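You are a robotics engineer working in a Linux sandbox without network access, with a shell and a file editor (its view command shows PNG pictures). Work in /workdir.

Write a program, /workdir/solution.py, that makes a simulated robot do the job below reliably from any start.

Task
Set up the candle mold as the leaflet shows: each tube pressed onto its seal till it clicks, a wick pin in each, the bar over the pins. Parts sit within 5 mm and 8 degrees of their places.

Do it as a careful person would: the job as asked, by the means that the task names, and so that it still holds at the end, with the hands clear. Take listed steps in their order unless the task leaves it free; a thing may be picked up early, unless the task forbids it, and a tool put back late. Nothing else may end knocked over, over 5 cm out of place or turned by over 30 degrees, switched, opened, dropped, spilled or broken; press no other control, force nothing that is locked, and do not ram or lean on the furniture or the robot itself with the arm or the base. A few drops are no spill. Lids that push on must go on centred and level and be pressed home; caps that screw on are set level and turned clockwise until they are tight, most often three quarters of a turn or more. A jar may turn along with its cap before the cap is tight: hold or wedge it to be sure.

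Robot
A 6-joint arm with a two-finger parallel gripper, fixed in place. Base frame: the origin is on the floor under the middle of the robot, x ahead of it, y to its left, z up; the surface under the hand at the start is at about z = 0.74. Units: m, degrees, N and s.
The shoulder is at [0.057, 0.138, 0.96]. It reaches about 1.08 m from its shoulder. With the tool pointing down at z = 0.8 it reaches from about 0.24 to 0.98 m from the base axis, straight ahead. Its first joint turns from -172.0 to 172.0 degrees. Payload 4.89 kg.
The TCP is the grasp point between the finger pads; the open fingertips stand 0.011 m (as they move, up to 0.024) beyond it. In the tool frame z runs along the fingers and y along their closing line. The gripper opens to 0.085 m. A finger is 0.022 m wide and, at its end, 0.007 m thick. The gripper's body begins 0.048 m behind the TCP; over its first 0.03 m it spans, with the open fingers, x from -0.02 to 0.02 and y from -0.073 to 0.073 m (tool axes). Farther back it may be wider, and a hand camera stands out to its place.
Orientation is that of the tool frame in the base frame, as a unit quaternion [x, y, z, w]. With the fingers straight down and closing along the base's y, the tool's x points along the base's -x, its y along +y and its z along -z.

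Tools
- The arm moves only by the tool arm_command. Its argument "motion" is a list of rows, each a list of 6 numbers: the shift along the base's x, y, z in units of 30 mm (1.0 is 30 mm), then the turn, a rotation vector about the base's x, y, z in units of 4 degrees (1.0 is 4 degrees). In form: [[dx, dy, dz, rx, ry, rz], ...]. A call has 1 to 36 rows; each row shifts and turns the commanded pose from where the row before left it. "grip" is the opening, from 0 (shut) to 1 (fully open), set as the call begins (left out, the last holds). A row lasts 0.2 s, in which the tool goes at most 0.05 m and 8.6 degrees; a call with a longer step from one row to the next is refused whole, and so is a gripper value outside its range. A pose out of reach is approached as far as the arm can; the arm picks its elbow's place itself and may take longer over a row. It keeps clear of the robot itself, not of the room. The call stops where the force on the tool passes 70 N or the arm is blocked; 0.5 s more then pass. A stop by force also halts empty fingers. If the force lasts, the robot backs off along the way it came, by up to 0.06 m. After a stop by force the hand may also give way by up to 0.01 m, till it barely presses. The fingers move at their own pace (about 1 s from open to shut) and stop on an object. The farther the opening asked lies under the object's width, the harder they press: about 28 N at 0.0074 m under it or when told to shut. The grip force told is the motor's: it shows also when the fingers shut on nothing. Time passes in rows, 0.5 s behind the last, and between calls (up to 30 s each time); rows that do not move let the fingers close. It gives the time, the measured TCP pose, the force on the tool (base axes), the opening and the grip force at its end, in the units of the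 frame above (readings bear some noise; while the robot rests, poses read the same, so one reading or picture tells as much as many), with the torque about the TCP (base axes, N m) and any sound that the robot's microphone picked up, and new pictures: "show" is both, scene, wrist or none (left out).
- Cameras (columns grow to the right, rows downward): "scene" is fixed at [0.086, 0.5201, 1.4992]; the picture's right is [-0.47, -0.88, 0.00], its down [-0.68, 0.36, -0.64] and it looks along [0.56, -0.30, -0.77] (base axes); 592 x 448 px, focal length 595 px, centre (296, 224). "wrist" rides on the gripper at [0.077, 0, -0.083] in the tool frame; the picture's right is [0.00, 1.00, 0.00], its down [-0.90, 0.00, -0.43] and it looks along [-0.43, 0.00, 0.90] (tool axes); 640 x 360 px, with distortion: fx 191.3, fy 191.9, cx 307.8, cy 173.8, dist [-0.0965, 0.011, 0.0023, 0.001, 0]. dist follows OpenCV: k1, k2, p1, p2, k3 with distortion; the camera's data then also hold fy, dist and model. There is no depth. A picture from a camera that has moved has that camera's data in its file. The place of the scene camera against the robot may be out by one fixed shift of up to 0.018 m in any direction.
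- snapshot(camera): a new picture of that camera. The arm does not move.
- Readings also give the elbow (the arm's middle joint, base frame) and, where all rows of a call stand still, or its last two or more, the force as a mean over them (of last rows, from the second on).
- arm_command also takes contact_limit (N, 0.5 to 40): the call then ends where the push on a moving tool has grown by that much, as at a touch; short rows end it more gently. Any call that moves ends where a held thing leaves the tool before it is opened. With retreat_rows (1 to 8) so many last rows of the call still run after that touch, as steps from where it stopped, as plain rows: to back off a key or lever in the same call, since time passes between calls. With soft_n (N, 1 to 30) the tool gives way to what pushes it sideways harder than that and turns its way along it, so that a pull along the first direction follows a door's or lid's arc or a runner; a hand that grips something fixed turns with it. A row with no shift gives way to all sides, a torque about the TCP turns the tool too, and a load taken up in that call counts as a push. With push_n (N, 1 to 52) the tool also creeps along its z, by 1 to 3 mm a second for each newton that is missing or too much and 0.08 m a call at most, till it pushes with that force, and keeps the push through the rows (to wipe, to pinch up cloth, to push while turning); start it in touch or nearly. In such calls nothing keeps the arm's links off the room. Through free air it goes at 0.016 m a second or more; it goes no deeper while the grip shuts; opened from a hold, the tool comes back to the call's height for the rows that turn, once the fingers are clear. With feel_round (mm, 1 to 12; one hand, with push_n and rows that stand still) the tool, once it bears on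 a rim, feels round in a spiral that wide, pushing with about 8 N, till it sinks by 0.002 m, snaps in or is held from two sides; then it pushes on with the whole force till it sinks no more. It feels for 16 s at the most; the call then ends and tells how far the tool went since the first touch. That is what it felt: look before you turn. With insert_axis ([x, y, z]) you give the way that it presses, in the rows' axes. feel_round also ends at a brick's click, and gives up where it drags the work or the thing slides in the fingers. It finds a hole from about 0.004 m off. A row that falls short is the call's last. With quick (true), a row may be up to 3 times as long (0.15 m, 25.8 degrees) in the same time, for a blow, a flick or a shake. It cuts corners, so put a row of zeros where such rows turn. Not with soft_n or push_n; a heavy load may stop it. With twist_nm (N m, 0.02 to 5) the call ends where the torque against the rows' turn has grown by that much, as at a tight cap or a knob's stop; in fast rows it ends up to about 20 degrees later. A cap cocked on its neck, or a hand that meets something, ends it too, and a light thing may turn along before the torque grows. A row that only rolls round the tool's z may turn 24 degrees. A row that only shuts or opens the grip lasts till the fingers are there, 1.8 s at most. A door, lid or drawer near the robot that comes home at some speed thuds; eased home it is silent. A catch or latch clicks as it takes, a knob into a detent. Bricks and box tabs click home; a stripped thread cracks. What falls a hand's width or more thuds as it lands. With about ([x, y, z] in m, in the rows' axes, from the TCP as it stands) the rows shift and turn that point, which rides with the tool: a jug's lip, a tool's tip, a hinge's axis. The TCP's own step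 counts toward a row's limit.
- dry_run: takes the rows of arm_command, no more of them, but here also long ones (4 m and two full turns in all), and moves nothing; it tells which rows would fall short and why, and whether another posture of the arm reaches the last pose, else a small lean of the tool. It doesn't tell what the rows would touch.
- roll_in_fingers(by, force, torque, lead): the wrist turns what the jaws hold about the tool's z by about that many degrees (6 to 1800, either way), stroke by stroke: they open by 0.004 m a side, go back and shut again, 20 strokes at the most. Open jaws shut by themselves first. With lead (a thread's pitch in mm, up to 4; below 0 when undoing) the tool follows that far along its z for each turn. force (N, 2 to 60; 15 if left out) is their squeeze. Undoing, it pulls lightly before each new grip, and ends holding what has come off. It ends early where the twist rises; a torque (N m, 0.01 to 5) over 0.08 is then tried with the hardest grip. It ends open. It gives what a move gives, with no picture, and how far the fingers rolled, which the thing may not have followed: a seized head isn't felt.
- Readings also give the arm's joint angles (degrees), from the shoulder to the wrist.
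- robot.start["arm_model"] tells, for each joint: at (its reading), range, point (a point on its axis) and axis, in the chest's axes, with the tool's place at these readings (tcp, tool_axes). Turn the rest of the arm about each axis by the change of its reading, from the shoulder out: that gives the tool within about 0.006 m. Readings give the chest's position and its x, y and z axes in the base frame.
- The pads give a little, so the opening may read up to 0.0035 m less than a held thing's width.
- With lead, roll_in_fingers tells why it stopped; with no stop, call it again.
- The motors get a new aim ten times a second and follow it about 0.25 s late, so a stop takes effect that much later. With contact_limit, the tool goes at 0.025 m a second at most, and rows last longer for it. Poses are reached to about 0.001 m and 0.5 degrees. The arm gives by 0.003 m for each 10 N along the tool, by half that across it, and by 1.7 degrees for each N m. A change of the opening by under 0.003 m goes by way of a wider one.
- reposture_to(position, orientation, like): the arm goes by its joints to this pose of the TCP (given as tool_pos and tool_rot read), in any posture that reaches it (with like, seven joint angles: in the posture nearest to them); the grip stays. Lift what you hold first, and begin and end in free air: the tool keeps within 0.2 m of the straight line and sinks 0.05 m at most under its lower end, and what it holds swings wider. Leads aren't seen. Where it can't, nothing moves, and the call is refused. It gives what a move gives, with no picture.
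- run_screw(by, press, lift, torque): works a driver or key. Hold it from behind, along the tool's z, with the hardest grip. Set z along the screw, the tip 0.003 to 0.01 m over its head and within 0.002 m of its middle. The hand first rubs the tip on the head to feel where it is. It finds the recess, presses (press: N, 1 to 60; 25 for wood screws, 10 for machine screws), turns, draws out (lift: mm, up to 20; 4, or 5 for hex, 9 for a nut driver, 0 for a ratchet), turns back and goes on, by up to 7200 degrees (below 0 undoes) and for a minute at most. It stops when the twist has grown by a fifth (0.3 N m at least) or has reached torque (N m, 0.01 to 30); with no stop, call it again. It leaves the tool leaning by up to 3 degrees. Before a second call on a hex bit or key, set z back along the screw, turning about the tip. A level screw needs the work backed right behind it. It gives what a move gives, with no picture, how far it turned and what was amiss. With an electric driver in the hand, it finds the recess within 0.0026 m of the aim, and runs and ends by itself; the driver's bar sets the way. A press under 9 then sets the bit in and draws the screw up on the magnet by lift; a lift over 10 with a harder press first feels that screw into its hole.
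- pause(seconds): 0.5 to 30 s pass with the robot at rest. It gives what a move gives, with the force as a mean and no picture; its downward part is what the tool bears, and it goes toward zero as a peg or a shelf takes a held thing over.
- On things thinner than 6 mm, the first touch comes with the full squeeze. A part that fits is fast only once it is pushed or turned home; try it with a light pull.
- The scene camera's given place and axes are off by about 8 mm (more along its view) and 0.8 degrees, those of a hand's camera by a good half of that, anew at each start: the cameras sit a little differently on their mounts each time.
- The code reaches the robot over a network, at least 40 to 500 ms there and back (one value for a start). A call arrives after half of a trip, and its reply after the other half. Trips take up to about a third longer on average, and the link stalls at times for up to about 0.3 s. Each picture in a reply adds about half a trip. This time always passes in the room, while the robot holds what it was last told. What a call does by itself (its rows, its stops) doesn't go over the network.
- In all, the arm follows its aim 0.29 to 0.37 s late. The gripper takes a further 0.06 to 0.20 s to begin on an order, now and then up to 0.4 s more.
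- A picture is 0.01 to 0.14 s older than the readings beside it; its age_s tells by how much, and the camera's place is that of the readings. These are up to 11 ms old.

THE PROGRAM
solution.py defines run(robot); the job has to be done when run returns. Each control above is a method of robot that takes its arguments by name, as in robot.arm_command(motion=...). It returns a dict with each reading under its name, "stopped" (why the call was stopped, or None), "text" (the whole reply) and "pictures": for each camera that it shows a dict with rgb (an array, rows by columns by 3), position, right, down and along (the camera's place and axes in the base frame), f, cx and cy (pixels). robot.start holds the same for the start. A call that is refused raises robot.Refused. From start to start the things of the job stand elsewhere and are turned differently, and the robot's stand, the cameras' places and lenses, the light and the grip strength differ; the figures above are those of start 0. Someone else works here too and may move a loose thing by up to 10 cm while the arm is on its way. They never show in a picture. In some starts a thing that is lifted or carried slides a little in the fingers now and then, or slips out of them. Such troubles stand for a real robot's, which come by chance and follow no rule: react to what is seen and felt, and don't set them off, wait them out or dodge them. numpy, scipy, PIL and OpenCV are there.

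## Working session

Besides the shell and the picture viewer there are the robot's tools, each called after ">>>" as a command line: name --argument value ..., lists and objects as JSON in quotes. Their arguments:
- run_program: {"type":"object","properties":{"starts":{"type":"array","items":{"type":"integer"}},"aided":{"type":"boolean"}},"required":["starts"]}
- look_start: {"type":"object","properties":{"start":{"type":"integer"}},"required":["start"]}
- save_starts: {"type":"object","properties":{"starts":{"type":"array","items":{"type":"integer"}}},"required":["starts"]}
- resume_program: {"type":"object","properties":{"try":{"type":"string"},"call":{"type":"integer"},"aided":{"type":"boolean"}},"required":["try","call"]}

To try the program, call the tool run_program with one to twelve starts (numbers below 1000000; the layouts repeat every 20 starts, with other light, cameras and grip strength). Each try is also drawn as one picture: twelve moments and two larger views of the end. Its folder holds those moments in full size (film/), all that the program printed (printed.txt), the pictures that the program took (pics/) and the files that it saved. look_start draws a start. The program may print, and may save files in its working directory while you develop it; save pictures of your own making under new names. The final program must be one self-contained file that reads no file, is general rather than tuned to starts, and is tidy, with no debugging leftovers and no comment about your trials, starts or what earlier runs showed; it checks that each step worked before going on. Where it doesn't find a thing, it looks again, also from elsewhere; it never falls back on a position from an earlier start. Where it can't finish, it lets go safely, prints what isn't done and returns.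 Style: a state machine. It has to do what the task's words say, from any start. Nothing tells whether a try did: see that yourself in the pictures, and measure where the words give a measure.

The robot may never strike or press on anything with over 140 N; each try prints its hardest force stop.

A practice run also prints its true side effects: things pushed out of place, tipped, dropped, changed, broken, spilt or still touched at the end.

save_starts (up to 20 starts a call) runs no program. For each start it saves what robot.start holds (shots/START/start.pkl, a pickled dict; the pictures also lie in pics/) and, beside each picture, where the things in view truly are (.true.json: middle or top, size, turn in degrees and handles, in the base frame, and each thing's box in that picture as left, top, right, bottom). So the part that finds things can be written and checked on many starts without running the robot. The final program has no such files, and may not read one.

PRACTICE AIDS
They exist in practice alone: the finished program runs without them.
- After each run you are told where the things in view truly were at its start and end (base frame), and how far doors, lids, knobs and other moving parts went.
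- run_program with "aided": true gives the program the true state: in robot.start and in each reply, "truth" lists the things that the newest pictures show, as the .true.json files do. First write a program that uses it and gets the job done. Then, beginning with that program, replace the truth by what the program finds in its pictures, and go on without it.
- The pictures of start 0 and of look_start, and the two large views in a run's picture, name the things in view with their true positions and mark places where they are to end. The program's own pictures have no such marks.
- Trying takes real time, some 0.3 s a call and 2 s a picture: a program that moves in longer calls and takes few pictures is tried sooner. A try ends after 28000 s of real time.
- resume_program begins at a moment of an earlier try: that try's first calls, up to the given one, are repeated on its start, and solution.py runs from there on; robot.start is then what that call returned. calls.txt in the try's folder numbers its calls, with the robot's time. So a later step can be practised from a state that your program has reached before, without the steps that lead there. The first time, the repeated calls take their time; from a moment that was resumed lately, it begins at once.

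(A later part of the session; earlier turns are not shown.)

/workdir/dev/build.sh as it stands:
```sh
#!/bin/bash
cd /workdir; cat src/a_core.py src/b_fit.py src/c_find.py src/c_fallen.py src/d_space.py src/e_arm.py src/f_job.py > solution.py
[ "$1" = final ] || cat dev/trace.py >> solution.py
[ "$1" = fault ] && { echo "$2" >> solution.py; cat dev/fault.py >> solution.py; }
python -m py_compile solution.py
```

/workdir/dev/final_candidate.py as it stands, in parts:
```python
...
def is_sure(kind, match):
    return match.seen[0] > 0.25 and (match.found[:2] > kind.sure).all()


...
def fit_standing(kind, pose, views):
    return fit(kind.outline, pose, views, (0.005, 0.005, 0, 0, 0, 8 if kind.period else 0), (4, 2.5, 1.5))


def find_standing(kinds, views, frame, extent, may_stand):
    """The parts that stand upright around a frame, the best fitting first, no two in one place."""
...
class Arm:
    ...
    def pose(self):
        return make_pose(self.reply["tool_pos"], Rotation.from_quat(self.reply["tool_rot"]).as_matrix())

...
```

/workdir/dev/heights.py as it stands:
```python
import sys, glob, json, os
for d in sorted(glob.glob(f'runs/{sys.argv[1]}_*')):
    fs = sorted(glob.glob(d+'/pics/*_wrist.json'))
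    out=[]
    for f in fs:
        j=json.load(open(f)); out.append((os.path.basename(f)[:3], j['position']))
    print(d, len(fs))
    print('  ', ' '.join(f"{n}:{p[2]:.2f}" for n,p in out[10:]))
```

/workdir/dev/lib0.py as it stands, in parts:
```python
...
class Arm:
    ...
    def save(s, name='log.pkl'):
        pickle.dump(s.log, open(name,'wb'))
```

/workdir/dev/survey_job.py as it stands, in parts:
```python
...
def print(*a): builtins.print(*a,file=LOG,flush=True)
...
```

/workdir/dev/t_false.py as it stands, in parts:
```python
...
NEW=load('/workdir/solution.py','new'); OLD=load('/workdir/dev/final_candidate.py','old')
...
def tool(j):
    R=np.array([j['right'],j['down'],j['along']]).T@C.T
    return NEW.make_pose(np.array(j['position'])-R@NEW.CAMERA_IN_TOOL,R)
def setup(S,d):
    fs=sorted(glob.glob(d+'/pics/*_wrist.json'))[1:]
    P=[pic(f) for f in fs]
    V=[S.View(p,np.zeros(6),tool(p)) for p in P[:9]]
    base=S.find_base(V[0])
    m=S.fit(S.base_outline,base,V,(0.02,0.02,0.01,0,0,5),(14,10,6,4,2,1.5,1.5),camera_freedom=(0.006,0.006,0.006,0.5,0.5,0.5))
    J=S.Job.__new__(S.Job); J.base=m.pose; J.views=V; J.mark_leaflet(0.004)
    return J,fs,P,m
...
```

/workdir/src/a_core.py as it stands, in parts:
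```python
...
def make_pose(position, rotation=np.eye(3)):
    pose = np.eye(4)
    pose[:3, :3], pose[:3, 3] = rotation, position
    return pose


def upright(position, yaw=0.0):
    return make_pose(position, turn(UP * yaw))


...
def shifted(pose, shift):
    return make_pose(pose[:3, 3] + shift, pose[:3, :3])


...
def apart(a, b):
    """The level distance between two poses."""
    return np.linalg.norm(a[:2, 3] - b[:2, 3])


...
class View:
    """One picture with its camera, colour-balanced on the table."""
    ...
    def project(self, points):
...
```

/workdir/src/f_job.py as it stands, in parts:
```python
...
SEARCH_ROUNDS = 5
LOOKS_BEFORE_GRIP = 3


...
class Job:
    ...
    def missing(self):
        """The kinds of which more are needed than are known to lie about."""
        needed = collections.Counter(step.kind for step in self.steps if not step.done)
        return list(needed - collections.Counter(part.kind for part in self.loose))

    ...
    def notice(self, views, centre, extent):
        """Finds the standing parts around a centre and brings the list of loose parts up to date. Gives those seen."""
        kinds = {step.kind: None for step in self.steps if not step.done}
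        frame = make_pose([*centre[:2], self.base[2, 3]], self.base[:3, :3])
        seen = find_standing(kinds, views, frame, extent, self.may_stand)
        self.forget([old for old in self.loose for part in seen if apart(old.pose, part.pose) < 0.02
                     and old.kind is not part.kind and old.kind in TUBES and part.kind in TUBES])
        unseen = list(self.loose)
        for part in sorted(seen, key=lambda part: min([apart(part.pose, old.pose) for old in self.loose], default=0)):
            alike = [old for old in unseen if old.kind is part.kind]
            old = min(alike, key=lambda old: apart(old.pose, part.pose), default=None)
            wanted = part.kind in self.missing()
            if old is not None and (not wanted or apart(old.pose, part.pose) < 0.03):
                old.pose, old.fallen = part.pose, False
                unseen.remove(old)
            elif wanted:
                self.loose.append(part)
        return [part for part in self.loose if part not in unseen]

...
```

```bash
cd /workdir && cat > dev/t_false3.py <<'E'
import sys; sys.path.insert(0,'dev')
from t_false import *
import cv2
d='/workdir/runs/039_start24013'
S=NEW
J,fs,P,m=setup(S,d)
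byn={f[-14:-11]:p for f,p in zip(fs,P)}
t=tool(byn['154']); print(t.round(3))
pt=np.r_[t[:2,3],0.74]
ims=[]
for n in ('031','065','095','013','016','019','022','025','028'):
    p=byn[n]; v=S.View(p,m.correction,tool(p)); px=v.project(pt); 
    out=[]
    for SS in (OLD,NEW):
        vv=SS.View(p,m.correction,tool(p))
        best=[]
        for dx in np.arange(-0.006,0.0061,0.002):
            for dy in np.arange(-0.006,0.0061,0.002):
                mm=SS.fit_standing(SS.PIN,SS.upright([pt[0]+dx,pt[1]+dy,J.base[2,3]]),[vv])
                if SS.is_sure(SS.PIN,mm): best.append((mm.pose[:2,3].round(3),mm.seen.round(2),mm.found.round(2),mm.closeness.round(2)))
        out.append((len(best),best[:1]))
    print(n,px.round(),out)
    im=p['rgb'].copy(); cv2.circle(im,tuple(px.round().astype(int).clip(-999,999).tolist()),18,(255,0,0),1); cv2.line(im,tuple(px.round().astype(int).tolist()),tuple(v.project(pt+[0,0,.104]).round().astype(int).tolist()),(0,0,255),1); ims.append(im)
Image.fromarray(np.vstack([np.hstack(ims[i:i+3]) for i in (0,3,6)])).save('v/false3.png')
E
python dev/t_false3.py
```

```text
[[ 0.  -1.  -0.   0.9]
 [-1.  -0.   0.  -0.1]
 [-0.   0.  -1.   0.9]
 [ 0.   0.   0.   1. ]]
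031 [213. 234.] [(0, []), (0, [])]
065 [165. 172.] [(0, []), (0, [])]
095 [238. 252.] [(0, []), (0, [])]
013 [-1000. -1000.] [(0, []), (0, [])]
016 [ 294. -202.] [(0, []), (0, [])]
019 [-1000. -1000.] [(0, []), (0, [])]
022 [584. 191.] [(0, []), (0, [])]
025 [390. 236.] [(0, []), (0, [])]
028 [255. 305.] [(0, []), (0, [])]
```

View /workdir/v/false3.png

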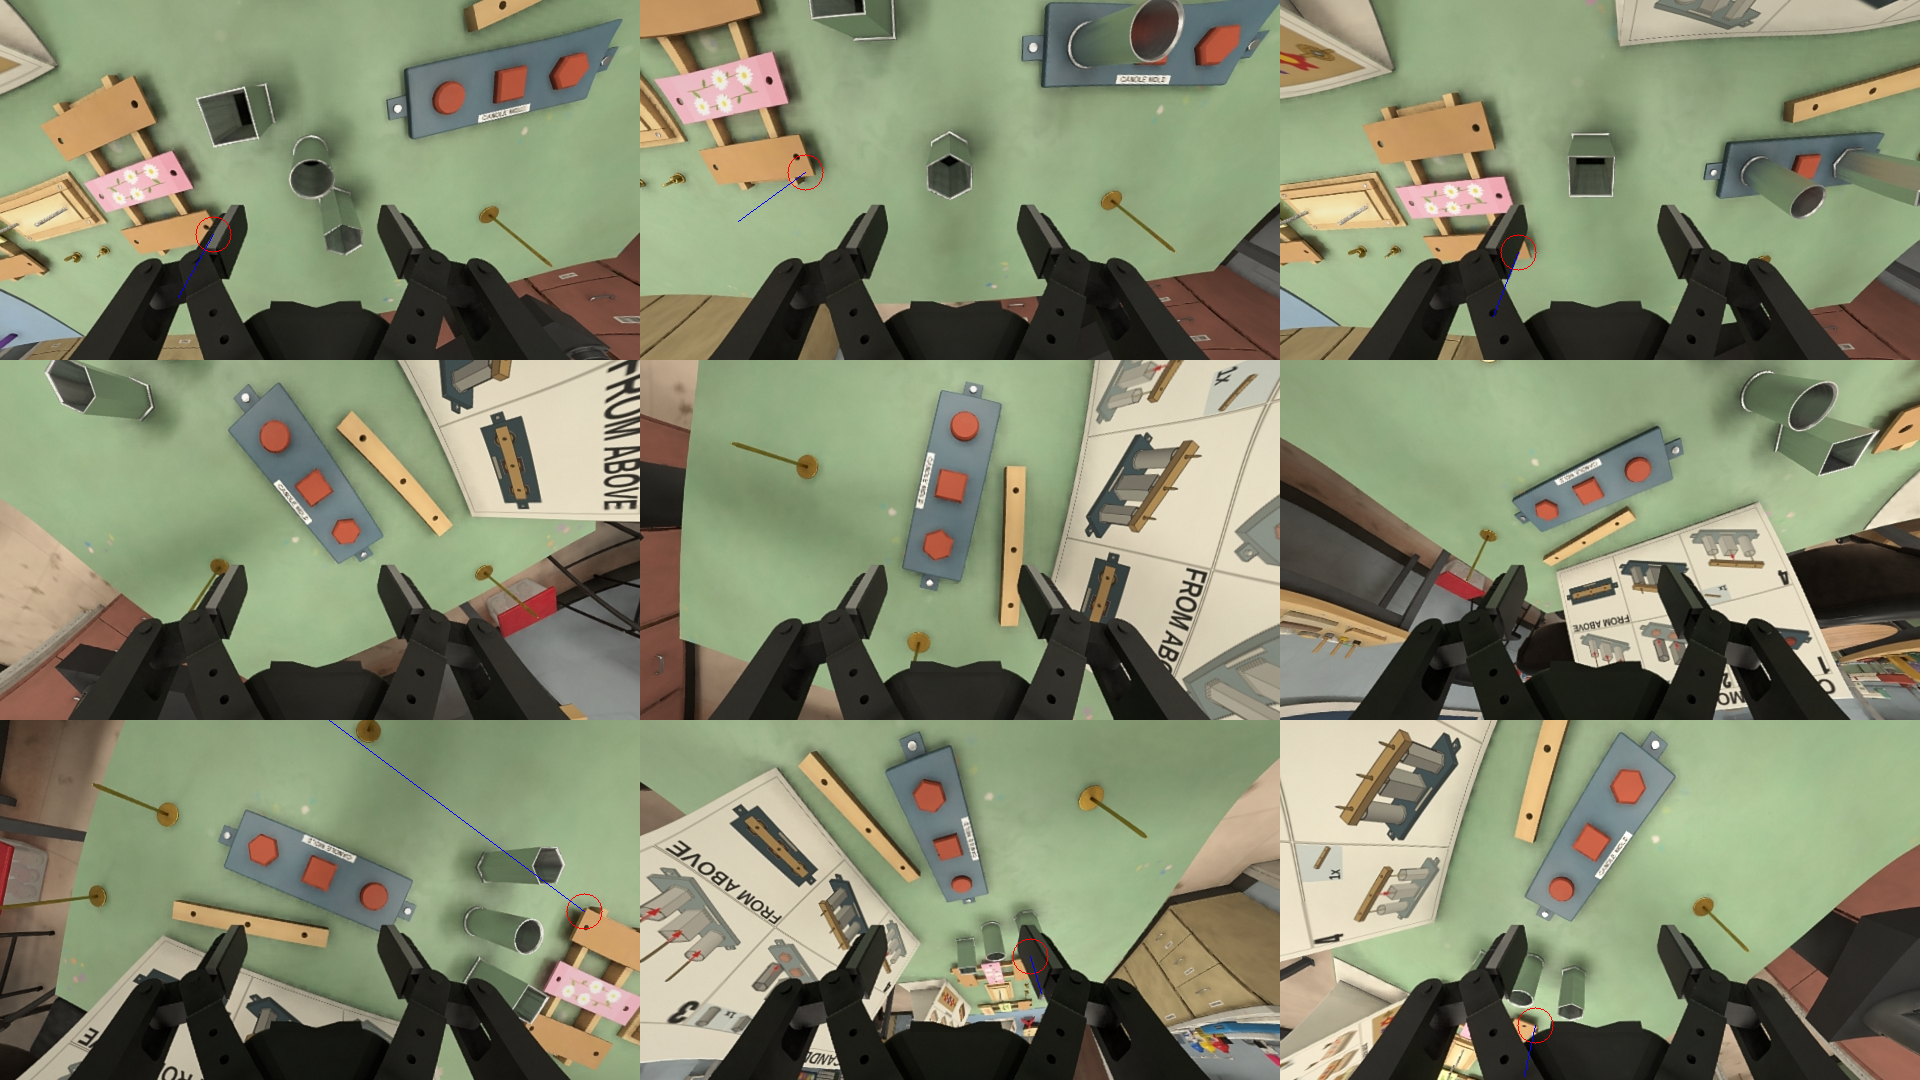

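```bash
cd /workdir && cat > dev/t_false4.py <<'E'
import sys; sys.path.insert(0,'dev')
from t_false import *
np.set_printoptions(precision=3,suppress=True,linewidth=200)
d='/workdir/runs/039_start24013'
for S in (OLD,NEW):
    J,fs,P,m=setup(S,d)
    byn={f[-14:-11]:p for f,p in zip(fs,P)}
    t=tool(byn['154']); pt=t[:2,3]; print(S.__name__,pt, m.correction)
    rng=np.random.default_rng(0)
    for n in ('031','065','095'):
        p=byn[n]; hits=[]
        for k in range(400):
            if k%40==0: v=S.View(p,m.correction+rng.normal(size=6)*[2e-4,2e-4,2e-4,.03,.03,.03],S.shifted(tool(p),rng.normal(size=3)*3e-4))
            mm=S.fit_standing(S.PIN,S.upright([*(pt+rng.uniform(-0.02,0.02,2)),J.base[2,3]]),[v])
            if S.is_sure(S.PIN,mm): hits.append((mm.pose[:2,3],mm.seen,mm.found,mm.closeness))
        print(n,len(hits)); [print('    ',*h) for h in hits[:4]]
E
python dev/t_false4.py
```

```text
old [ 0.87  -0.065] [-0.002  0.001 -0.002 -0.23  -0.32   0.037]
031 0
065 0
095 15
     [ 0.87  -0.064] [0.531 0.562] [0.588 0.667] [0.32  0.632]
     [ 0.87  -0.065] [0.5   0.438] [0.625 0.571] [0.376 0.394]
     [ 0.87  -0.064] [0.5   0.562] [0.562 0.667] [0.317 0.628]
     [ 0.87  -0.065] [0.5   0.562] [0.625 0.667] [0.378 0.617]
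new [ 0.87  -0.065] [-0.002  0.001 -0.002 -0.23  -0.32   0.037]
031 0
065 0
095 15
     [ 0.87  -0.064] [0.531 0.562] [0.588 0.667] [0.32  0.632]
     [ 0.87  -0.065] [0.5   0.438] [0.625 0.571] [0.376 0.394]
     [ 0.87  -0.064] [0.5   0.562] [0.562 0.667] [0.317 0.628]
     [ 0.87  -0.065] [0.5   0.562] [0.625 0.667] [0.378 0.617]
```

```bash
cd /workdir && nproc && cat > dev/t_qual.py <<'E'
import sys; sys.path.insert(0,'dev')
from t_false import *
from multiprocessing import Pool
np.set_printoptions(precision=3,suppress=True,linewidth=200)
S=NEW
def one(d):
    J,fs,P,m=setup(S,d)
    K=[*S.TUBES,S.PIN,S.WICK_BAR]
    known=S.find_standing(K,J.views,J.base,S.WORK_AREA,J.may_stand)
    out=[]; z=[p['position'][2] for p in P]
    for i in range(9,len(P)):
        if not (0.93<z[i]<1.0 and (i==9 or z[i-1]>0.935 and abs(z[i-1]-z[i])>0.008) and i+1<len(P) and z[i+1]<z[i]+0.004): continue
        t=tool(P[i]); v=S.View(P[i],m.correction,t)
        fr=S.make_pose([*t[:2,3],J.base[2,3]],J.base[:3,:3])
        for q in S.find_standing(K,[v],fr,(0.2,0.2),J.may_stand):
            g=min([S.apart(q.pose,k.pose) for k in known if k.kind is q.kind],default=1)
            out.append((d[-12:],fs[i][-14:-11],q.kind.name,q.pose[:2,3],q.quality,g))
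    return [(d[-12:],'cal',k.kind.name,k.pose[:2,3],k.quality,0) for k in known]+out
if __name__=='__main__':
    import cv2; cv2.setNumThreads(1)
    ds=sorted(glob.glob('runs/038_*')+glob.glob('runs/039_*'))
    R=sum(Pool(4).map(one,ds),[])
    for name in ('round tube','square tube','six-sided tube','wick pin','wick bar'):
        for cal in (1,0):
            q=np.array([r[4] for r in R if r[2]==name and r[5]<0.01 and (r[1]=='cal')==cal]); print(name,'cal' if cal else 'hover',len(q),np.percentile(q,[0,2,10,50]))
    for r in R:
        if r[5]>=0.01: print(*r[:4],round(r[4],2),round(r[5],3))
E
OMP_NUM_THREADS=1 OPENBLAS_NUM_THREADS=1 timeout 560 python dev/t_qual.py
```

```text
2
round tube cal 24 [0.59  0.609 0.638 0.788]
round tube hover 24 [0.696 0.699 0.856 0.947]
square tube cal 24 [0.726 0.728 0.747 0.842]
square tube hover 39 [0.772 0.792 0.867 0.944]
six-sided tube cal 24 [0.638 0.658 0.778 0.848]
six-sided tube hover 38 [0.752 0.765 0.781 0.922]
wick pin cal 72 [0.784 0.797 0.833 0.929]
wick pin hover 156 [0.793 0.831 0.89  0.952]
wick bar cal 24 [0.814 0.818 0.894 0.933]
wick bar hover 112 [0.745 0.786 0.914 0.968]
38_start1203 163 wick bar [0.319 0.536] 0.62 0.075
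38_start1203 197 wick bar [0.319 0.536] 0.63 0.075
38_start1203 199 round tube [0.315 0.489] 0.5 0.379
38_start1203 230 wick bar [0.319 0.536] 0.63 0.075
38_start1203 232 round tube [0.404 0.521] 0.51 0.432
8_start12318 205 round tube [0.47  0.186] 0.44 0.397
8_start12318 228 wick bar [0.59  0.204] 0.97 0.019
38_start2304 173 six-sided tube [0.983 0.197] 0.39 0.414
38_start3405 029 round tube [0.247 0.503] 0.85 0.089
38_start4507 155 six-sided tube [0.545 0.094] 0.5 0.388
38_start5609 151 six-sided tube [0.487 0.107] 0.96 0.365
38_start5609 165 six-sided tube [0.488 0.107] 0.94 0.364
38_start5609 397 wick bar [0.643 0.157] 0.97 0.077
38_start6710 157 round tube [0.611 0.337] 0.48 0.351
38_start6710 260 wick bar [0.815 0.261] 0.98 0.091
38_start6710 260 six-sided tube [0.832 0.344] 0.44 0.624
38_start6710 282 wick bar [0.813 0.271] 0.98 0.096
38_start6710 282 round tube [0.835 0.358] 0.5 0.377
38_start8913 106 square tube [ 0.901 -0.353] 0.97 0.078
38_start8913 159 square tube [ 0.524 -0.782] 0.58 0.624
38_start8913 187 round tube [ 0.598 -0.274] 0.56 0.206
38_start9015 078 round tube [0.601 0.248] 0.96 0.064
38_start9015 105 round tube [0.602 0.248] 0.94 0.064
38_start9015 232 six-sided tube [0.634 0.064] 0.54 0.119
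9_start13009 149 round tube [0.751 0.107] 0.52 0.234
9_start16001 143 square tube [0.623 0.232] 0.63 0.206
9_start16001 235 wick bar [0.48  0.257] 0.98 0.022
9_start18006 093 square tube [0.745 0.327] 0.93 0.06
9_start22019 132 round tube [0.796 0.087] 0.51 0.707
9_start22019 132 six-sided tube [0.943 0.171] 0.45 0.635
9_start22019 250 six-sided tube [0.496 0.157] 0.46 0.501
9_start23003 096 wick bar [0.319 0.534] 0.64 0.075
9_start23003 166 wick bar [0.318 0.535] 0.61 0.075
9_start23003 199 wick bar [0.318 0.534] 0.62 0.075
9_start23003 237 wick bar [0.318 0.534] 0.62 0.075
9_start23003 239 round tube [0.408 0.52 ] 0.58 0.435
9_start24013 190 wick pin [ 0.548 -0.357] 0.93 0.061
9_start24013 190 round tube [ 0.542 -0.45 ] 0.42 0.323
```

```bash
cd /workdir && python - <<'E'
p='src/f_job.py'; s=open(p).read()
a='''            wanted = part.kind in self.missing()
            if old is not None and (not wanted or apart(old.pose, part.pose) < 0.03):
'''
b='''            wanted = part.kind in self.missing()
            may_have_moved = not wanted and part.quality > GOOD_FIT
            if old is not None and (may_have_moved or apart(old.pose, part.pose) < 0.03):
'''
assert s.count(a)==1; s=s.replace(a,b)
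a='LOOKS_BEFORE_GRIP = 3\n'; assert s.count(a)==1
s=s.replace(a,a+'GOOD_FIT = 0.7\n')
open(p,'w').write(s)
E
dev/build.sh final && diff dev/final_039.py solution.py; awk 'length>120' solution.py | wc -l; tail -3 solution.py; md5sum solution.py
```

```text
1017a1018
> GOOD_FIT = 0.7
1252c1253,1254
<             if old is not None and (not wanted or apart(old.pose, part.pose) < 0.03):
---
>             may_have_moved = not wanted and part.quality > GOOD_FIT
>             if old is not None and (may_have_moved or apart(old.pose, part.pose) < 0.03):
0

def run(robot):
    Job(robot).run()
22f24e005abaee7fa34e4aad9429179d  solution.py
```

>>> run_program --starts '[30013,31003,32004,33005,34007,35009,36010,37012,38015,39016,40018,41013]'

```text
start 30013: the program ran to its end; ended at 594 s after 287 calls; force stops 0; side effects: none; picture: runs/041_start30013/film.png
truly, at the start (base frame, m): wick pin middle [0.504, -0.316, 0.792], turned 162.0 degrees; wick pin middle [0.553, -0.771, 0.792], turned -126.0 degrees; wick pin middle [0.499, -0.609, 0.792], turned 25.0 degrees; wick bar middle [0.68, -0.559, 0.747], turned -123.0 degrees; round mold tube middle [0.803, -0.261, 0.777], turned -123.0 degrees; square mold tube middle [0.888, -0.276, 0.777], turned -51.0 degrees; six-sided mold tube middle [0.737, -0.216, 0.777], turned 10.0 degrees
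truly, at the end (base frame, m): wick pin middle [0.656, -0.449, 0.812], turned 168.0 degrees; wick pin middle [0.601, -0.501, 0.812], turned -112.0 degrees; wick pin middle [0.708, -0.395, 0.812], turned 54.0 degrees; wick bar middle [0.655, -0.449, 0.834], turned -135.0 degrees; round mold tube middle [0.707, -0.396, 0.79], turned -139.0 degrees; square mold tube middle [0.654, -0.449, 0.79], turned -136.0 degrees; six-sided mold tube middle [0.601, -0.502, 0.79], turned -15.0 degrees; candle mold leaflet middle [0.863, -0.6, 0.873], turned -133.0 degrees

start 31003: the program ran to its end; ended at 392 s after 231 calls; force stops 0; side effects: none; picture: runs/041_start31003/film.png
truly, at the start (base frame, m): wick pin middle [0.52, 0.731, 0.792], turned 60.0 degrees; wick pin middle [0.391, 0.56, 0.792], turned 104.0 degrees; wick pin middle [0.454, 0.652, 0.792], turned -158.0 degrees; wick bar middle [0.322, 0.46, 0.747], turned -88.0 degrees; round mold tube middle [0.033, 0.741, 0.777], turned -16.0 degrees; square mold tube middle [0.295, 0.779, 0.777], turned -4.0 degrees; six-sided mold tube middle [0.064, 0.644, 0.777], turned -172.0 degrees
truly, at the end (base frame, m): wick pin middle [0.255, 0.68, 0.812], turned 72.0 degrees; wick pin middle [0.33, 0.68, 0.812], turned 117.0 degrees; wick pin middle [0.18, 0.68, 0.812], turned -146.0 degrees; wick bar middle [0.255, 0.68, 0.834], turned 0.0 degrees; round mold tube middle [0.18, 0.68, 0.79], turned -31.0 degrees; square mold tube middle [0.255, 0.68, 0.79], turned 0.0 degrees; six-sided mold tube middle [0.33, 0.68, 0.79], turned 180.0 degrees; candle mold leaflet middle [0.288, 0.933, 0.873], turned 5.0 degrees

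start 32004: the program ran to its end; ended at 424 s after 235 calls; force stops 0; side effects: none; picture: runs/041_start32004/film.png
truly, at the start (base frame, m): wick pin middle [0.57, 0.219, 0.792], turned -171.0 degrees; wick pin middle [0.958, 0.107, 0.792], turned 3.0 degrees; wick pin middle [0.953, 0.235, 0.792], turned 117.0 degrees; wick bar middle [0.81, 0.443, 0.747], turned -30.0 degrees; round mold tube middle [0.603, 0.598, 0.777], turned -52.0 degrees; square mold tube middle [0.691, 0.579, 0.777], turned -128.0 degrees; six-sided mold tube middle [0.599, 0.351, 0.777], turned -91.0 degrees; corrugated card middle [0.362, 0.614, 0.756], turned -45.0 degrees; daisy blotter middle [0.426, 0.677, 0.755], turned -45.0 degrees; sheet rest middle [0.426, 0.677, 0.747], turned -45.0 degrees; corrugated card middle [0.489, 0.741, 0.756], turned -45.0 degrees
truly, at the end (base frame, m): wick pin middle [0.714, 0.389, 0.812], turned -145.0 degrees; wick pin middle [0.767, 0.337, 0.812], turned 22.0 degrees; wick pin middle [0.82, 0.283, 0.812], turned 120.0 degrees; wick bar middle [0.767, 0.337, 0.834], turned -45.0 degrees; round mold tube middle [0.714, 0.389, 0.79], turned -67.0 degrees; square mold tube middle [0.767, 0.336, 0.79], turned -135.0 degrees; six-sided mold tube middle [0.82, 0.283, 0.79], turned -105.0 degrees; candle mold leaflet middle [0.954, 0.523, 0.873], turned -45.0 degrees

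start 33005: the program ran to its end; ended at 493 s after 232 calls; force stops 0; side effects: none; picture: runs/041_start33005/film.png
truly, at the start (base frame, m): wick pin middle [0.513, 0.151, 0.792], turned 90.0 degrees; wick pin middle [0.631, 0.048, 0.792], turned -134.0 degrees; wick pin middle [0.77, 0.341, 0.792], turned 172.0 degrees; wick bar middle [0.438, 0.28, 0.747], turned 106.0 degrees; round mold tube middle [0.326, 0.458, 0.777], turned 142.0 degrees; square mold tube middle [0.585, 0.207, 0.777], turned -131.0 degrees; six-sided mold tube middle [0.584, 0.5, 0.777], turned -6.0 degrees
truly, at the end (base frame, m): wick pin middle [0.679, 0.283, 0.812], turned 105.0 degrees; wick pin middle [0.626, 0.336, 0.812], turned -101.0 degrees; wick pin middle [0.573, 0.389, 0.812], turned -177.0 degrees; wick bar middle [0.627, 0.336, 0.834], turned 135.0 degrees; round mold tube middle [0.573, 0.389, 0.79], turned 127.0 degrees; square mold tube middle [0.626, 0.336, 0.79], turned -135.0 degrees; six-sided mold tube middle [0.679, 0.283, 0.79], turned -46.0 degrees; candle mold leaflet middle [0.811, 0.536, 0.873], turned -45.0 degrees

start 34007: the program ran to its end; ended at 505 s after 236 calls; force stops 0; side effects: none; picture: runs/041_start34007/film.png
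truly, at the start (base frame, m): wick pin middle [0.662, 0.191, 0.792], turned 49.0 degrees; wick pin middle [0.837, 0.087, 0.792], turned -146.0 degrees; wick pin middle [0.652, 0.111, 0.792], turned 32.0 degrees; wick bar middle [0.735, 0.352, 0.747], turned -36.0 degrees; round mold tube middle [0.569, 0.2, 0.777], turned -40.0 degrees; square mold tube middle [0.596, 0.547, 0.777], turned -27.0 degrees; six-sided mold tube middle [0.496, 0.477, 0.777], turned -160.0 degrees
truly, at the end (base frame, m): wick pin middle [0.68, 0.283, 0.812], turned 65.0 degrees; wick pin middle [0.785, 0.177, 0.812], turned -150.0 degrees; wick pin middle [0.733, 0.231, 0.812], turned 43.0 degrees; wick bar middle [0.732, 0.23, 0.834], turned -45.0 degrees; round mold tube middle [0.679, 0.283, 0.79], turned -40.0 degrees; square mold tube middle [0.732, 0.23, 0.79], turned -45.0 degrees; six-sided mold tube middle [0.785, 0.177, 0.79], turned -165.0 degrees; candle mold leaflet middle [0.866, 0.446, 0.873], turned -42.0 degrees

start 35009: the program ran to its end; ended at 515 s after 255 calls; force stops 0; side effects: none; picture: runs/041_start35009/film.png
truly, at the start (base frame, m): wick pin middle [0.996, 0.186, 0.792], turned 137.0 degrees; wick pin middle [0.858, 0.097, 0.792], turned -63.0 degrees; wick pin middle [0.759, 0.31, 0.792], turned 65.0 degrees; wick bar middle [0.592, 0.216, 0.747], turned -44.0 degrees; round mold tube middle [0.522, 0.153, 0.777], turned -142.0 degrees; square mold tube middle [0.684, 0.018, 0.777], turned 136.0 degrees; six-sided mold tube middle [0.671, 0.421, 0.777], turned -132.0 degrees
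truly, at the end (base frame, m): wick pin middle [0.75, 0.213, 0.812], turned 133.0 degrees; wick pin middle [0.695, 0.265, 0.812], turned -49.0 degrees; wick pin middle [0.643, 0.318, 0.812], turned 65.0 degrees; wick bar middle [0.695, 0.265, 0.834], turned -45.0 degrees; round mold tube middle [0.643, 0.318, 0.79], turned -127.0 degrees; square mold tube middle [0.697, 0.265, 0.79], turned -135.0 degrees; six-sided mold tube middle [0.75, 0.212, 0.79], turned -165.0 degrees; candle mold leaflet middle [0.881, 0.456, 0.873], turned -46.0 degrees

start 36010: the program ran to its end; ended at 404 s after 218 calls; force stops 0; side effects: none; picture: runs/041_start36010/film.png
truly, at the start (base frame, m): wick pin middle [0.553, 0.25, 0.792], turned 2.0 degrees; wick pin middle [0.554, 0.158, 0.792], turned 110.0 degrees; wick pin middle [0.839, -0.033, 0.792], turned -121.0 degrees; wick bar middle [0.743, 0.207, 0.747], turned -1.0 degrees; round mold tube middle [0.713, 0.002, 0.777], turned -117.0 degrees; square mold tube middle [0.653, -0.132, 0.777], turned -18.0 degrees; six-sided mold tube middle [0.557, -0.215, 0.777], turned -24.0 degrees; corrugated card middle [0.53, -0.428, 0.756], turned 90.0 degrees; candle mold leaflet middle [0.378, 0.036, 0.873], turned 89.0 degrees; daisy blotter middle [0.62, -0.428, 0.755], turned 90.0 degrees; sheet rest middle [0.62, -0.428, 0.747], turned 90.0 degrees; flower press leaflet middle [0.356, -0.66, 0.873], turned 90.0 degrees; corrugated card middle [0.71, -0.428, 0.756], turned 90.0 degrees
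truly, at the end (base frame, m): wick pin middle [0.62, 0.055, 0.812], turned -11.0 degrees; wick pin middle [0.62, 0.129, 0.812], turned 108.0 degrees; wick pin middle [0.619, -0.021, 0.812], turned -115.0 degrees; wick bar middle [0.62, 0.056, 0.834], turned -90.0 degrees; round mold tube middle [0.62, -0.02, 0.79], turned -118.0 degrees; square mold tube middle [0.62, 0.055, 0.79], turned -1.0 degrees; six-sided mold tube middle [0.62, 0.13, 0.79], turned 29.0 degrees; candle mold leaflet middle [0.378, 0.036, 0.873], turned 89.0 degrees

start 37012: the program ran to its end; ended at 417 s after 208 calls; force stops 0; side effects: none; picture: runs/041_start37012/film.png
truly, at the start (base frame, m): wick pin middle [0.884, 0.286, 0.792], turned 9.0 degrees; wick pin middle [0.764, 0.413, 0.792], turned 36.0 degrees; wick pin middle [0.708, 0.088, 0.792], turned 173.0 degrees; wick bar middle [0.607, 0.238, 0.747], turned -39.0 degrees; round mold tube middle [0.548, 0.567, 0.777], turned 163.0 degrees; square mold tube middle [0.438, 0.484, 0.777], turned 115.0 degrees; six-sided mold tube middle [0.72, 0.488, 0.777], turned -122.0 degrees; candle mold leaflet middle [0.812, 0.593, 0.873], turned -45.0 degrees
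truly, at the end (base frame, m): wick pin middle [0.573, 0.46, 0.812], turned 24.0 degrees; wick pin middle [0.679, 0.354, 0.812], turned 34.0 degrees; wick pin middle [0.626, 0.407, 0.812], turned -157.0 degrees; wick bar middle [0.626, 0.407, 0.834], turned -45.0 degrees; round mold tube middle [0.573, 0.46, 0.79], turned 148.0 degrees; square mold tube middle [0.626, 0.407, 0.79], turned 134.0 degrees; six-sided mold tube middle [0.679, 0.354, 0.79], turned -105.0 degrees; candle mold leaflet middle [0.812, 0.593, 0.873], turned -45.0 degrees

start 38015: the program ran to its end; ended at 397 s after 213 calls; force stops 0; side effects: none; picture: runs/041_start38015/film.png
truly, at the start (base frame, m): wick pin middle [0.811, 0.195, 0.792], turned 141.0 degrees; wick pin middle [0.793, 0.299, 0.792], turned 45.0 degrees; wick pin middle [0.871, 0.097, 0.792], turned 158.0 degrees; wick bar middle [0.741, 0.083, 0.747], turned 135.0 degrees; round mold tube middle [0.541, 0.232, 0.777], turned -165.0 degrees; square mold tube middle [0.531, 0.428, 0.777], turned -65.0 degrees; six-sided mold tube middle [0.628, 0.183, 0.777], turned 136.0 degrees
truly, at the end (base frame, m): wick pin middle [0.661, 0.301, 0.812], turned 158.0 degrees; wick pin middle [0.609, 0.353, 0.812], turned 60.0 degrees; wick pin middle [0.714, 0.248, 0.812], turned 173.0 degrees; wick bar middle [0.661, 0.301, 0.834], turned 135.0 degrees; round mold tube middle [0.608, 0.354, 0.79], turned -150.0 degrees; square mold tube middle [0.661, 0.301, 0.79], turned -45.0 degrees; six-sided mold tube middle [0.714, 0.248, 0.79], turned 135.0 degrees; candle mold leaflet middle [0.837, 0.5, 0.873], turned -43.0 degrees

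start 39016: the program ran to its end; ended at 447 s after 257 calls; force stops 0; side effects: none; picture: runs/041_start39016/film.png
truly, at the start (base frame, m): wick pin middle [0.301, 0.571, 0.792], turned -1.0 degrees; wick pin middle [0.377, 0.543, 0.792], turned 160.0 degrees; wick pin middle [0.516, 0.699, 0.792], turned -44.0 degrees; wick bar middle [0.175, 0.471, 0.747], turned 37.0 degrees; round mold tube middle [0.208, 0.799, 0.777], turned 150.0 degrees; square mold tube middle [-0.024, 0.525, 0.777], turned -119.0 degrees; six-sided mold tube middle [0.034, 0.752, 0.777], turned 43.0 degrees; corrugated card middle [-0.228, 0.59, 0.756], turned 0.0 degrees; daisy blotter middle [-0.228, 0.68, 0.755], turned 0.0 degrees; sheet rest middle [-0.228, 0.68, 0.747], turned 0.0 degrees; wing nut middle [-0.415, 0.575, 0.749], turned 20.0 degrees; corrugated card middle [-0.228, 0.77, 0.756], turned 0.0 degrees
truly, at the end (base frame, m): wick pin middle [0.254, 0.68, 0.812], turned 19.0 degrees; wick pin middle [0.329, 0.679, 0.812], turned 173.0 degrees; wick pin middle [0.181, 0.681, 0.812], turned -26.0 degrees; wick bar middle [0.254, 0.679, 0.834], turned 0.0 degrees; round mold tube middle [0.18, 0.68, 0.79], turned 150.0 degrees; square mold tube middle [0.255, 0.68, 0.79], turned 180.0 degrees; six-sided mold tube middle [0.33, 0.68, 0.79], turned -1.0 degrees; candle mold leaflet middle [0.241, 0.944, 0.873], turned 0.0 degrees

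start 40018: the program ran to its end; ended at 1076 s after 457 calls; force stops 0; side effects: none; picture: runs/041_start40018/film.png
truly, at the start (base frame, m): wick pin middle [0.784, 0.235, 0.792], turned 94.0 degrees; wick pin middle [0.794, 0.314, 0.792], turned -126.0 degrees; wick pin middle [0.746, 0.37, 0.792], turned -93.0 degrees; wick bar middle [0.574, 0.192, 0.747], turned 129.0 degrees; round mold tube middle [0.483, 0.581, 0.777], turned 30.0 degrees; square mold tube middle [0.394, 0.329, 0.777], turned -89.0 degrees; six-sided mold tube middle [0.434, 0.495, 0.777], turned 87.0 degrees
truly, at the end (base frame, m): wick pin middle [0.573, 0.389, 0.812], turned 110.0 degrees; wick pin middle [0.626, 0.336, 0.812], turned -140.0 degrees; wick pin middle [0.679, 0.282, 0.812], turned -98.0 degrees; wick bar middle [0.627, 0.337, 0.834], turned 135.0 degrees; round mold tube middle [0.573, 0.389, 0.79], turned 123.0 degrees; square mold tube middle [0.626, 0.336, 0.79], turned -135.0 degrees; six-sided mold tube middle [0.679, 0.283, 0.79], turned 75.0 degrees; candle mold leaflet middle [0.833, 0.514, 0.873], turned -44.0 degrees

start 41013: the program ran to its end; ended at 450 s after 214 calls; force stops 0; side effects: none; picture: runs/041_start41013/film.png
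truly, at the start (base frame, m): wick pin middle [0.504, -0.316, 0.792], turned 162.0 degrees; wick pin middle [0.553, -0.771, 0.792], turned -126.0 degrees; wick pin middle [0.499, -0.609, 0.792], turned 25.0 degrees; wick bar middle [0.68, -0.559, 0.747], turned -123.0 degrees; round mold tube middle [0.803, -0.261, 0.777], turned -123.0 degrees; square mold tube middle [0.888, -0.276, 0.777], turned -51.0 degrees; six-sided mold tube middle [0.737, -0.216, 0.777], turned 10.0 degrees
truly, at the end (base frame, m): wick pin middle [0.653, -0.449, 0.812], turned 161.0 degrees; wick pin middle [0.601, -0.502, 0.812], turned -101.0 degrees; wick pin middle [0.707, -0.397, 0.812], turned 54.0 degrees; wick bar middle [0.654, -0.449, 0.834], turned -135.0 degrees; round mold tube middle [0.707, -0.396, 0.79], turned -139.0 degrees; square mold tube middle [0.654, -0.449, 0.79], turned -136.0 degrees; six-sided mold tube middle [0.601, -0.502, 0.79], turned -15.0 degrees; candle mold leaflet middle [0.863, -0.6, 0.873], turned -133.0 degrees
```

```bash
cd /workdir && cp solution.py dev/final_041.py && for d in runs/041_*; do echo "$d printed: $(wc -c < $d/printed.txt) $(head -c 300 $d/printed.txt)"; done; python dev/heights.py 041 | sed -E 's/ [0-9]{3}:(0\.[89][0-9]|1\.0[0-9])/ \1/g' | sed 's/ 0\./ ./g'; python dev/heights.py 041 | grep -A1 "40018\|30013\|35009\|39016"
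```

```text
runs/041_start30013 printed: 0 
runs/041_start31003 printed: 0 
runs/041_start32004 printed: 0 
runs/041_start33005 printed: 0 
runs/041_start34007 printed: 0 
runs/041_start35009 printed: 0 
runs/041_start36010 printed: 0 
runs/041_start37012 printed: 0 
runs/041_start38015 printed: 0 
runs/041_start39016 printed: 0 
runs/041_start40018 printed: 0 
runs/041_start41013 printed: 0 
runs/041_start30013 91
   .96 .93 .89 .89 .90 .94 .92 .99 .96 .93 .89 .89 .90 .94 .92 .99 .96 .93 .89 .89 .90 .94 .92 .99 .96 .96 .92 .92 .93 1.03 1.02 .99 .96 .96 .92 .92 .93 1.07 1.07 1.07 .96 .96 .92 .92 .93 1.05 1.03 .99 .95 1.07 1.07 1.07 1.04 1.04 1.04 1.04 1.04 1.04 .95 1.05 1.04 1.01 1.07 1.07 1.07 1.02 .99 1.02 .99 .99 .99 .96 .87 .85 .85 .86 1.00 .99 .99 1.08 1.08
runs/041_start31003 68
   .96 .93 .89 .89 .90 .94 .92 .99 .96 .93 .89 .89 .90 .93 .92 .99 .96 .93 .89 .89 .90 .94 .92 .98 .96 .96 .92 .92 .93 1.04 1.02 .99 .96 .96 .92 .92 .93 1.04 1.02 .99 .96 .96 .92 .92 .93 1.04 1.02 .99 .96 .87 .85 .85 .86 1.00 .99 .99 1.07 1.07
runs/041_start32004 68
   .96 .93 .89 .89 .90 .93 .92 .99 .96 .93 .89 .89 .90 .94 .92 .98 .96 .93 .89 .89 .90 .94 .92 .98 .96 .96 .92 .92 .93 1.04 1.02 .99 .98 .98 .93 .93 .95 1.05 1.04 1.01 .98 .98 .93 .93 .95 1.05 1.04 1.01 .96 .87 .85 .85 .86 1.00 .99 .99 1.08 1.08
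runs/041_start33005 69
   .96 .93 .89 .88 .90 .93 .92 .99 .96 .96 .93 .89 .89 .90 .94 .92 .98 .96 .93 .89 .89 .90 .93 .92 .99 .96 .96 .92 .92 .93 1.04 1.02 .99 .96 .96 .92 .92 .93 1.04 1.02 .99 .96 .96 .92 .92 .93 1.04 1.02 .99 .96 .87 .85 .85 .86 1.00 .99 .99 1.08 1.08
runs/041_start34007 68
   .96 .93 .89 .89 .90 .93 .92 .98 .97 .93 .89 .88 .90 .93 .92 .98 .94 .91 .87 .87 .88 .92 .90 .97 .96 .96 .92 .92 .93 1.04 1.03 .99 .96 .96 .92 .92 .93 1.04 1.02 .99 .96 .96 .92 .92 .93 1.04 1.02 .99 .96 .87 .85 .85 .86 1.00 .99 .99 1.07 1.07
runs/041_start35009 79
   .96 .93 .89 .89 .90 .93 .92 .99 .96 .96 .93 .89 .88 .90 .94 .92 .98 .98 .95 .91 .91 .92 1.07 1.07 1.07 .99 .99 1.02 .99 .99 1.05 .93 .96 .95 1.01 .96 .96 .92 .92 .93 1.04 1.02 .99 .96 .96 .92 .92 .93 1.04 1.02 .99 .99 .99 .94 .94 .96 1.06 1.05 1.01 .96 .87 .85 .85 .86 1.00 .99 .99 1.07 1.07
runs/041_start36010 68
   .96 .93 .89 .89 .90 .94 .92 .99 .96 .93 .89 .89 .90 .94 .92 .98 .96 .93 .89 .89 .90 .94 .92 .98 .96 .96 .92 .92 .93 1.04 1.03 .99 .96 .96 .92 .92 .93 1.04 1.02 .99 .96 .96 .92 .92 .93 1.04 1.02 .99 .96 .87 .85 .85 .86 1.00 .99 .99 1.07 1.07
runs/041_start37012 68
   .96 .93 .89 .89 .90 .94 .92 .99 .96 .93 .89 .89 .90 .94 .92 .99 .96 .93 .89 .89 .90 .94 .92 .99 .96 .96 .92 .92 .93 1.04 1.02 .99 .96 .96 .92 .92 .93 1.04 1.02 .99 .96 .96 .92 .92 .93 1.04 1.02 .99 .96 .87 .85 .85 .86 1.00 .99 .99 1.08 1.08
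runs/041_start38015 68
   .96 .93 .89 .89 .90 .93 .92 .99 .96 .93 .89 .89 .90 .94 .92 .98 .96 .93 .89 .89 .90 .94 .92 .99 .96 .96 .92 .92 .93 1.04 1.02 .99 .96 .96 .92 .92 .93 1.04 1.02 .99 .96 .96 .92 .92 .93 1.04 1.02 .99 .96 .87 .85 .85 .86 1.00 .99 .99 1.07 1.07
runs/041_start39016 69
   .96 .93 .89 .89 .90 .94 .92 .99 .96 .93 .89 .89 .90 .94 .92 .99 .96 .96 .93 .89 .89 .90 .94 .92 .98 .96 .96 .92 .92 .93 1.04 1.02 .99 .96 .96 .92 .92 .93 1.04 1.02 .99 .96 .96 .92 .92 .93 1.04 1.02 .99 .96 .87 .85 .85 .86 1.00 .99 .99 1.07 1.07
runs/041_start40018 152
   .96 .96 .93 .89 .89 .90 1.07 1.07 1.07 .99 1.02 .99 .99 1.02 .99 1.02 1.02 1.02 1.02 1.01 1.01 1.01 1.01 1.01 1.01 1.07 1.07 1.07 .99 .99 .99 .99 .99 .99 1.01 1.01 1.01 1.01 1.01 1.01 1.07 1.07 1.07 .99 .99 .99 .99 .99 .99 .96 .93 .89 .89 .90 1.07 1.07 1.07 .99 .99 .99 .99 1.02 .99 .96 .93 .89 .89 .90 1.07 1.07 1.07 .99 .99 .99 .99 .99 .99 .96 .93 .89 .89 .90 .94 .92 .99 .96 .93 .89 .89 .90 .94 .92 .99 .96 .93 .89 .89 .90 .94 .92 .98 .96 .96 .96 .92 .92 .93 1.03 1.02 .99 .96 1.07 1.07 1.07 1.04 1.04 1.04 1.04 1.04 1.04 .93 1.04 1.03 .99 .96 .96 .92 .92 .93 1.04 1.02 .99 .96 .87 .85 .85 .86 1.00 .99 .99 1.07 1.08
runs/041_start41013 68
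   .96 .93 .89 .89 .90 .94 .92 .98 .96 .92 .89 .89 .90 .94 .92 .98 .96 .93 .89 .89 .90 .94 .92 .99 .96 .96 .92 .92 .93 1.04 1.02 .99 .96 .96 .92 .92 .93 1.04 1.03 .99 .95 .95 .90 .90 .91 1.03 1.02 .97 .96 .87 .85 .85 .86 1.00 .99 .99 1.07 1.08
runs/041_start30013 91
   029:0.96 035:0.93 038:0.89 043:0.89 045:0.90 048:0.94 050:0.92 058:0.99 060:0.96 066:0.93 069:0.89 073:0.89 076:0.90 079:0.94 082:0.92 089:0.99 092:0.96 096:0.93 099:0.89 104:0.89 106:0.90 109:0.94 113:0.92 120:0.99 122:0.96 129:0.96 131:0.92 140:0.92 142:0.93 145:1.03 149:1.02 166:0.99 169:0.96 173:0.96 175:0.92 179:0.92 181:0.93 187:1.07 189:1.07 191:1.07 194:0.96 198:0.96 200:0.92 202:0.92 204:0.93 207:1.05 209:1.03 224:0.99 226:0.95 229:1.07 231:1.07 233:1.07 235:1.04 238:1.04 240:1.04 242:1.04 245:1.04 248:1.04 258:0.95 260:1.05 264:1.04 276:1.01 278:1.07 281:1.07 283:1.07 285:1.02 287:0.99 290:1.02 293:0.99 295:0.99 297:0.99 300:0.96 304:0.87 306:0.85 309:0.85 311:0.86 313:1.00 316:0.99 326:0.99 328:1.08 330:1.08
--
runs/041_start35009 79
   029:0.96 035:0.93 038:0.89 041:0.89 044:0.90 047:0.93 049:0.92 057:0.99 059:0.96 062:0.96 067:0.93 069:0.89 075:0.88 077:0.90 080:0.94 084:0.92 091:0.98 094:0.98 097:0.95 100:0.91 105:0.91 107:0.92 115:1.07 118:1.07 120:1.07 123:0.99 125:0.99 128:1.02 130:0.99 133:0.99 135:1.05 145:0.93 148:0.96 150:0.95 155:1.01 157:0.96 162:0.96 164:0.92 169:0.92 172:0.93 174:1.04 176:1.02 191:0.99 193:0.96 197:0.96 199:0.92 201:0.92 203:0.93 205:1.04 210:1.02 223:0.99 226:0.99 229:0.99 231:0.94 233:0.94 235:0.96 238:1.06 246:1.05 258:1.01 260:0.96 263:0.87 265:0.85 270:0.85 272:0.86 275:1.00 278:0.99 289:0.99 292:1.07 294:1.07
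--
runs/041_start39016 69
   029:0.96 034:0.93 037:0.89 040:0.89 043:0.90 046:0.94 050:0.92 061:0.99 064:0.96 070:0.93 073:0.89 077:0.89 080:0.90 083:0.94 088:0.92 101:0.99 103:0.96 106:0.96 110:0.93 113:0.89 119:0.89 121:0.90 124:0.94 130:0.92 142:0.98 144:0.96 149:0.96 151:0.92 156:0.92 159:0.93 161:1.04 166:1.02 182:0.99 184:0.96 189:0.96 191:0.92 194:0.92 196:0.93 199:1.04 201:1.02 217:0.99 219:0.96 224:0.96 226:0.92 231:0.92 233:0.93 235:1.04 242:1.02 257:0.99 259:0.96 263:0.87 266:0.85 269:0.85 271:0.86 273:1.00 275:0.99 291:0.99 293:1.07 296:1.07
runs/041_start40018 152
   029:0.96 032:0.96 038:0.93 041:0.89 044:0.89 047:0.90 054:1.07 056:1.07 059:1.07 063:0.99 065:1.02 069:0.99 072:0.99 074:1.02 077:0.99 081:1.02 083:1.02 086:1.02 090:1.02 094:1.01 096:1.01 099:1.01 101:1.01 103:1.01 106:1.01 125:1.07 127:1.07 130:1.07 132:0.99 135:0.99 137:0.99 139:0.99 141:0.99 144:0.99 148:1.01 150:1.01 152:1.01 154:1.01 157:1.01 159:1.01 179:1.07 181:1.07 183:1.07 185:0.99 188:0.99 190:0.99 192:0.99 194:0.99 196:0.99 199:0.96 204:0.93 206:0.89 208:0.89 210:0.90 216:1.07 218:1.07 220:1.07 223:0.99 225:0.99 228:0.99 230:0.99 232:1.02 234:0.99 236:0.96 241:0.93 243:0.89 250:0.89 252:0.90 257:1.07 259:1.07 262:1.07 264:0.99 266:0.99 268:0.99 270:0.99 273:0.99 275:0.99 277:0.96 282:0.93 284:0.89 288:0.89 290:0.90 293:0.94 299:0.92 306:0.99 308:0.96 311:0.93 313:0.89 319:0.89 321:0.90 324:0.94 326:0.92 333:0.99 335:0.96 340:0.93 342:0.89 345:0.89 348:0.90 350:0.94 358:0.92 363:0.98 365:0.96 371:0.96 376:0.96 378:0.92 381:0.92 383:0.93 385:1.03 387:1.02 399:0.99 401:0.96 404:1.07 406:1.07 408:1.07 410:1.04 412:1.04 414:1.04 416:1.04 418:1.04 420:1.04 430:0.93 432:1.04 434:1.03 443:0.99 445:0.96 448:0.96 450:0.92 452:0.92 454:0.93 457:1.04 459:1.02 471:0.99 473:0.96 477:0.87 479:0.85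 481:0.85 483:0.86 485:1.00 490:0.99 502:0.99 504:1.07 506:1.08
```

```bash
cd /workdir && cat > dev/mk.py <<'E'
import sys
from PIL import Image, ImageDraw
out=sys.argv[1]; items=[]
for a in sys.argv[2:]:
    if '_' in a: d=a
    else: items.append((d,a))
W=Image.new('RGB',(640*3,360*((len(items)+2)//3)))
for i,(d,n) in enumerate(items):
    im=Image.open(f'runs/{d}/pics/{n}_wrist.png').convert('RGB'); ImageDraw.Draw(im).text((5,5),d+' '+n,fill=(255,0,0))
    W.paste(im,(640*(i%3),360*(i//3)))
W.save(f'v/{out}.png')
E
python dev/mk.py a041 041_start30013 181 189 226 233 235 258 260 276 287 041_start40018 371 401 406 410 430 443
python dev/mk.py b041 041_start40018 029 032 047 056 063 094 127 132 148 181 199 218 236 259 277
```

```text
(no output)
```

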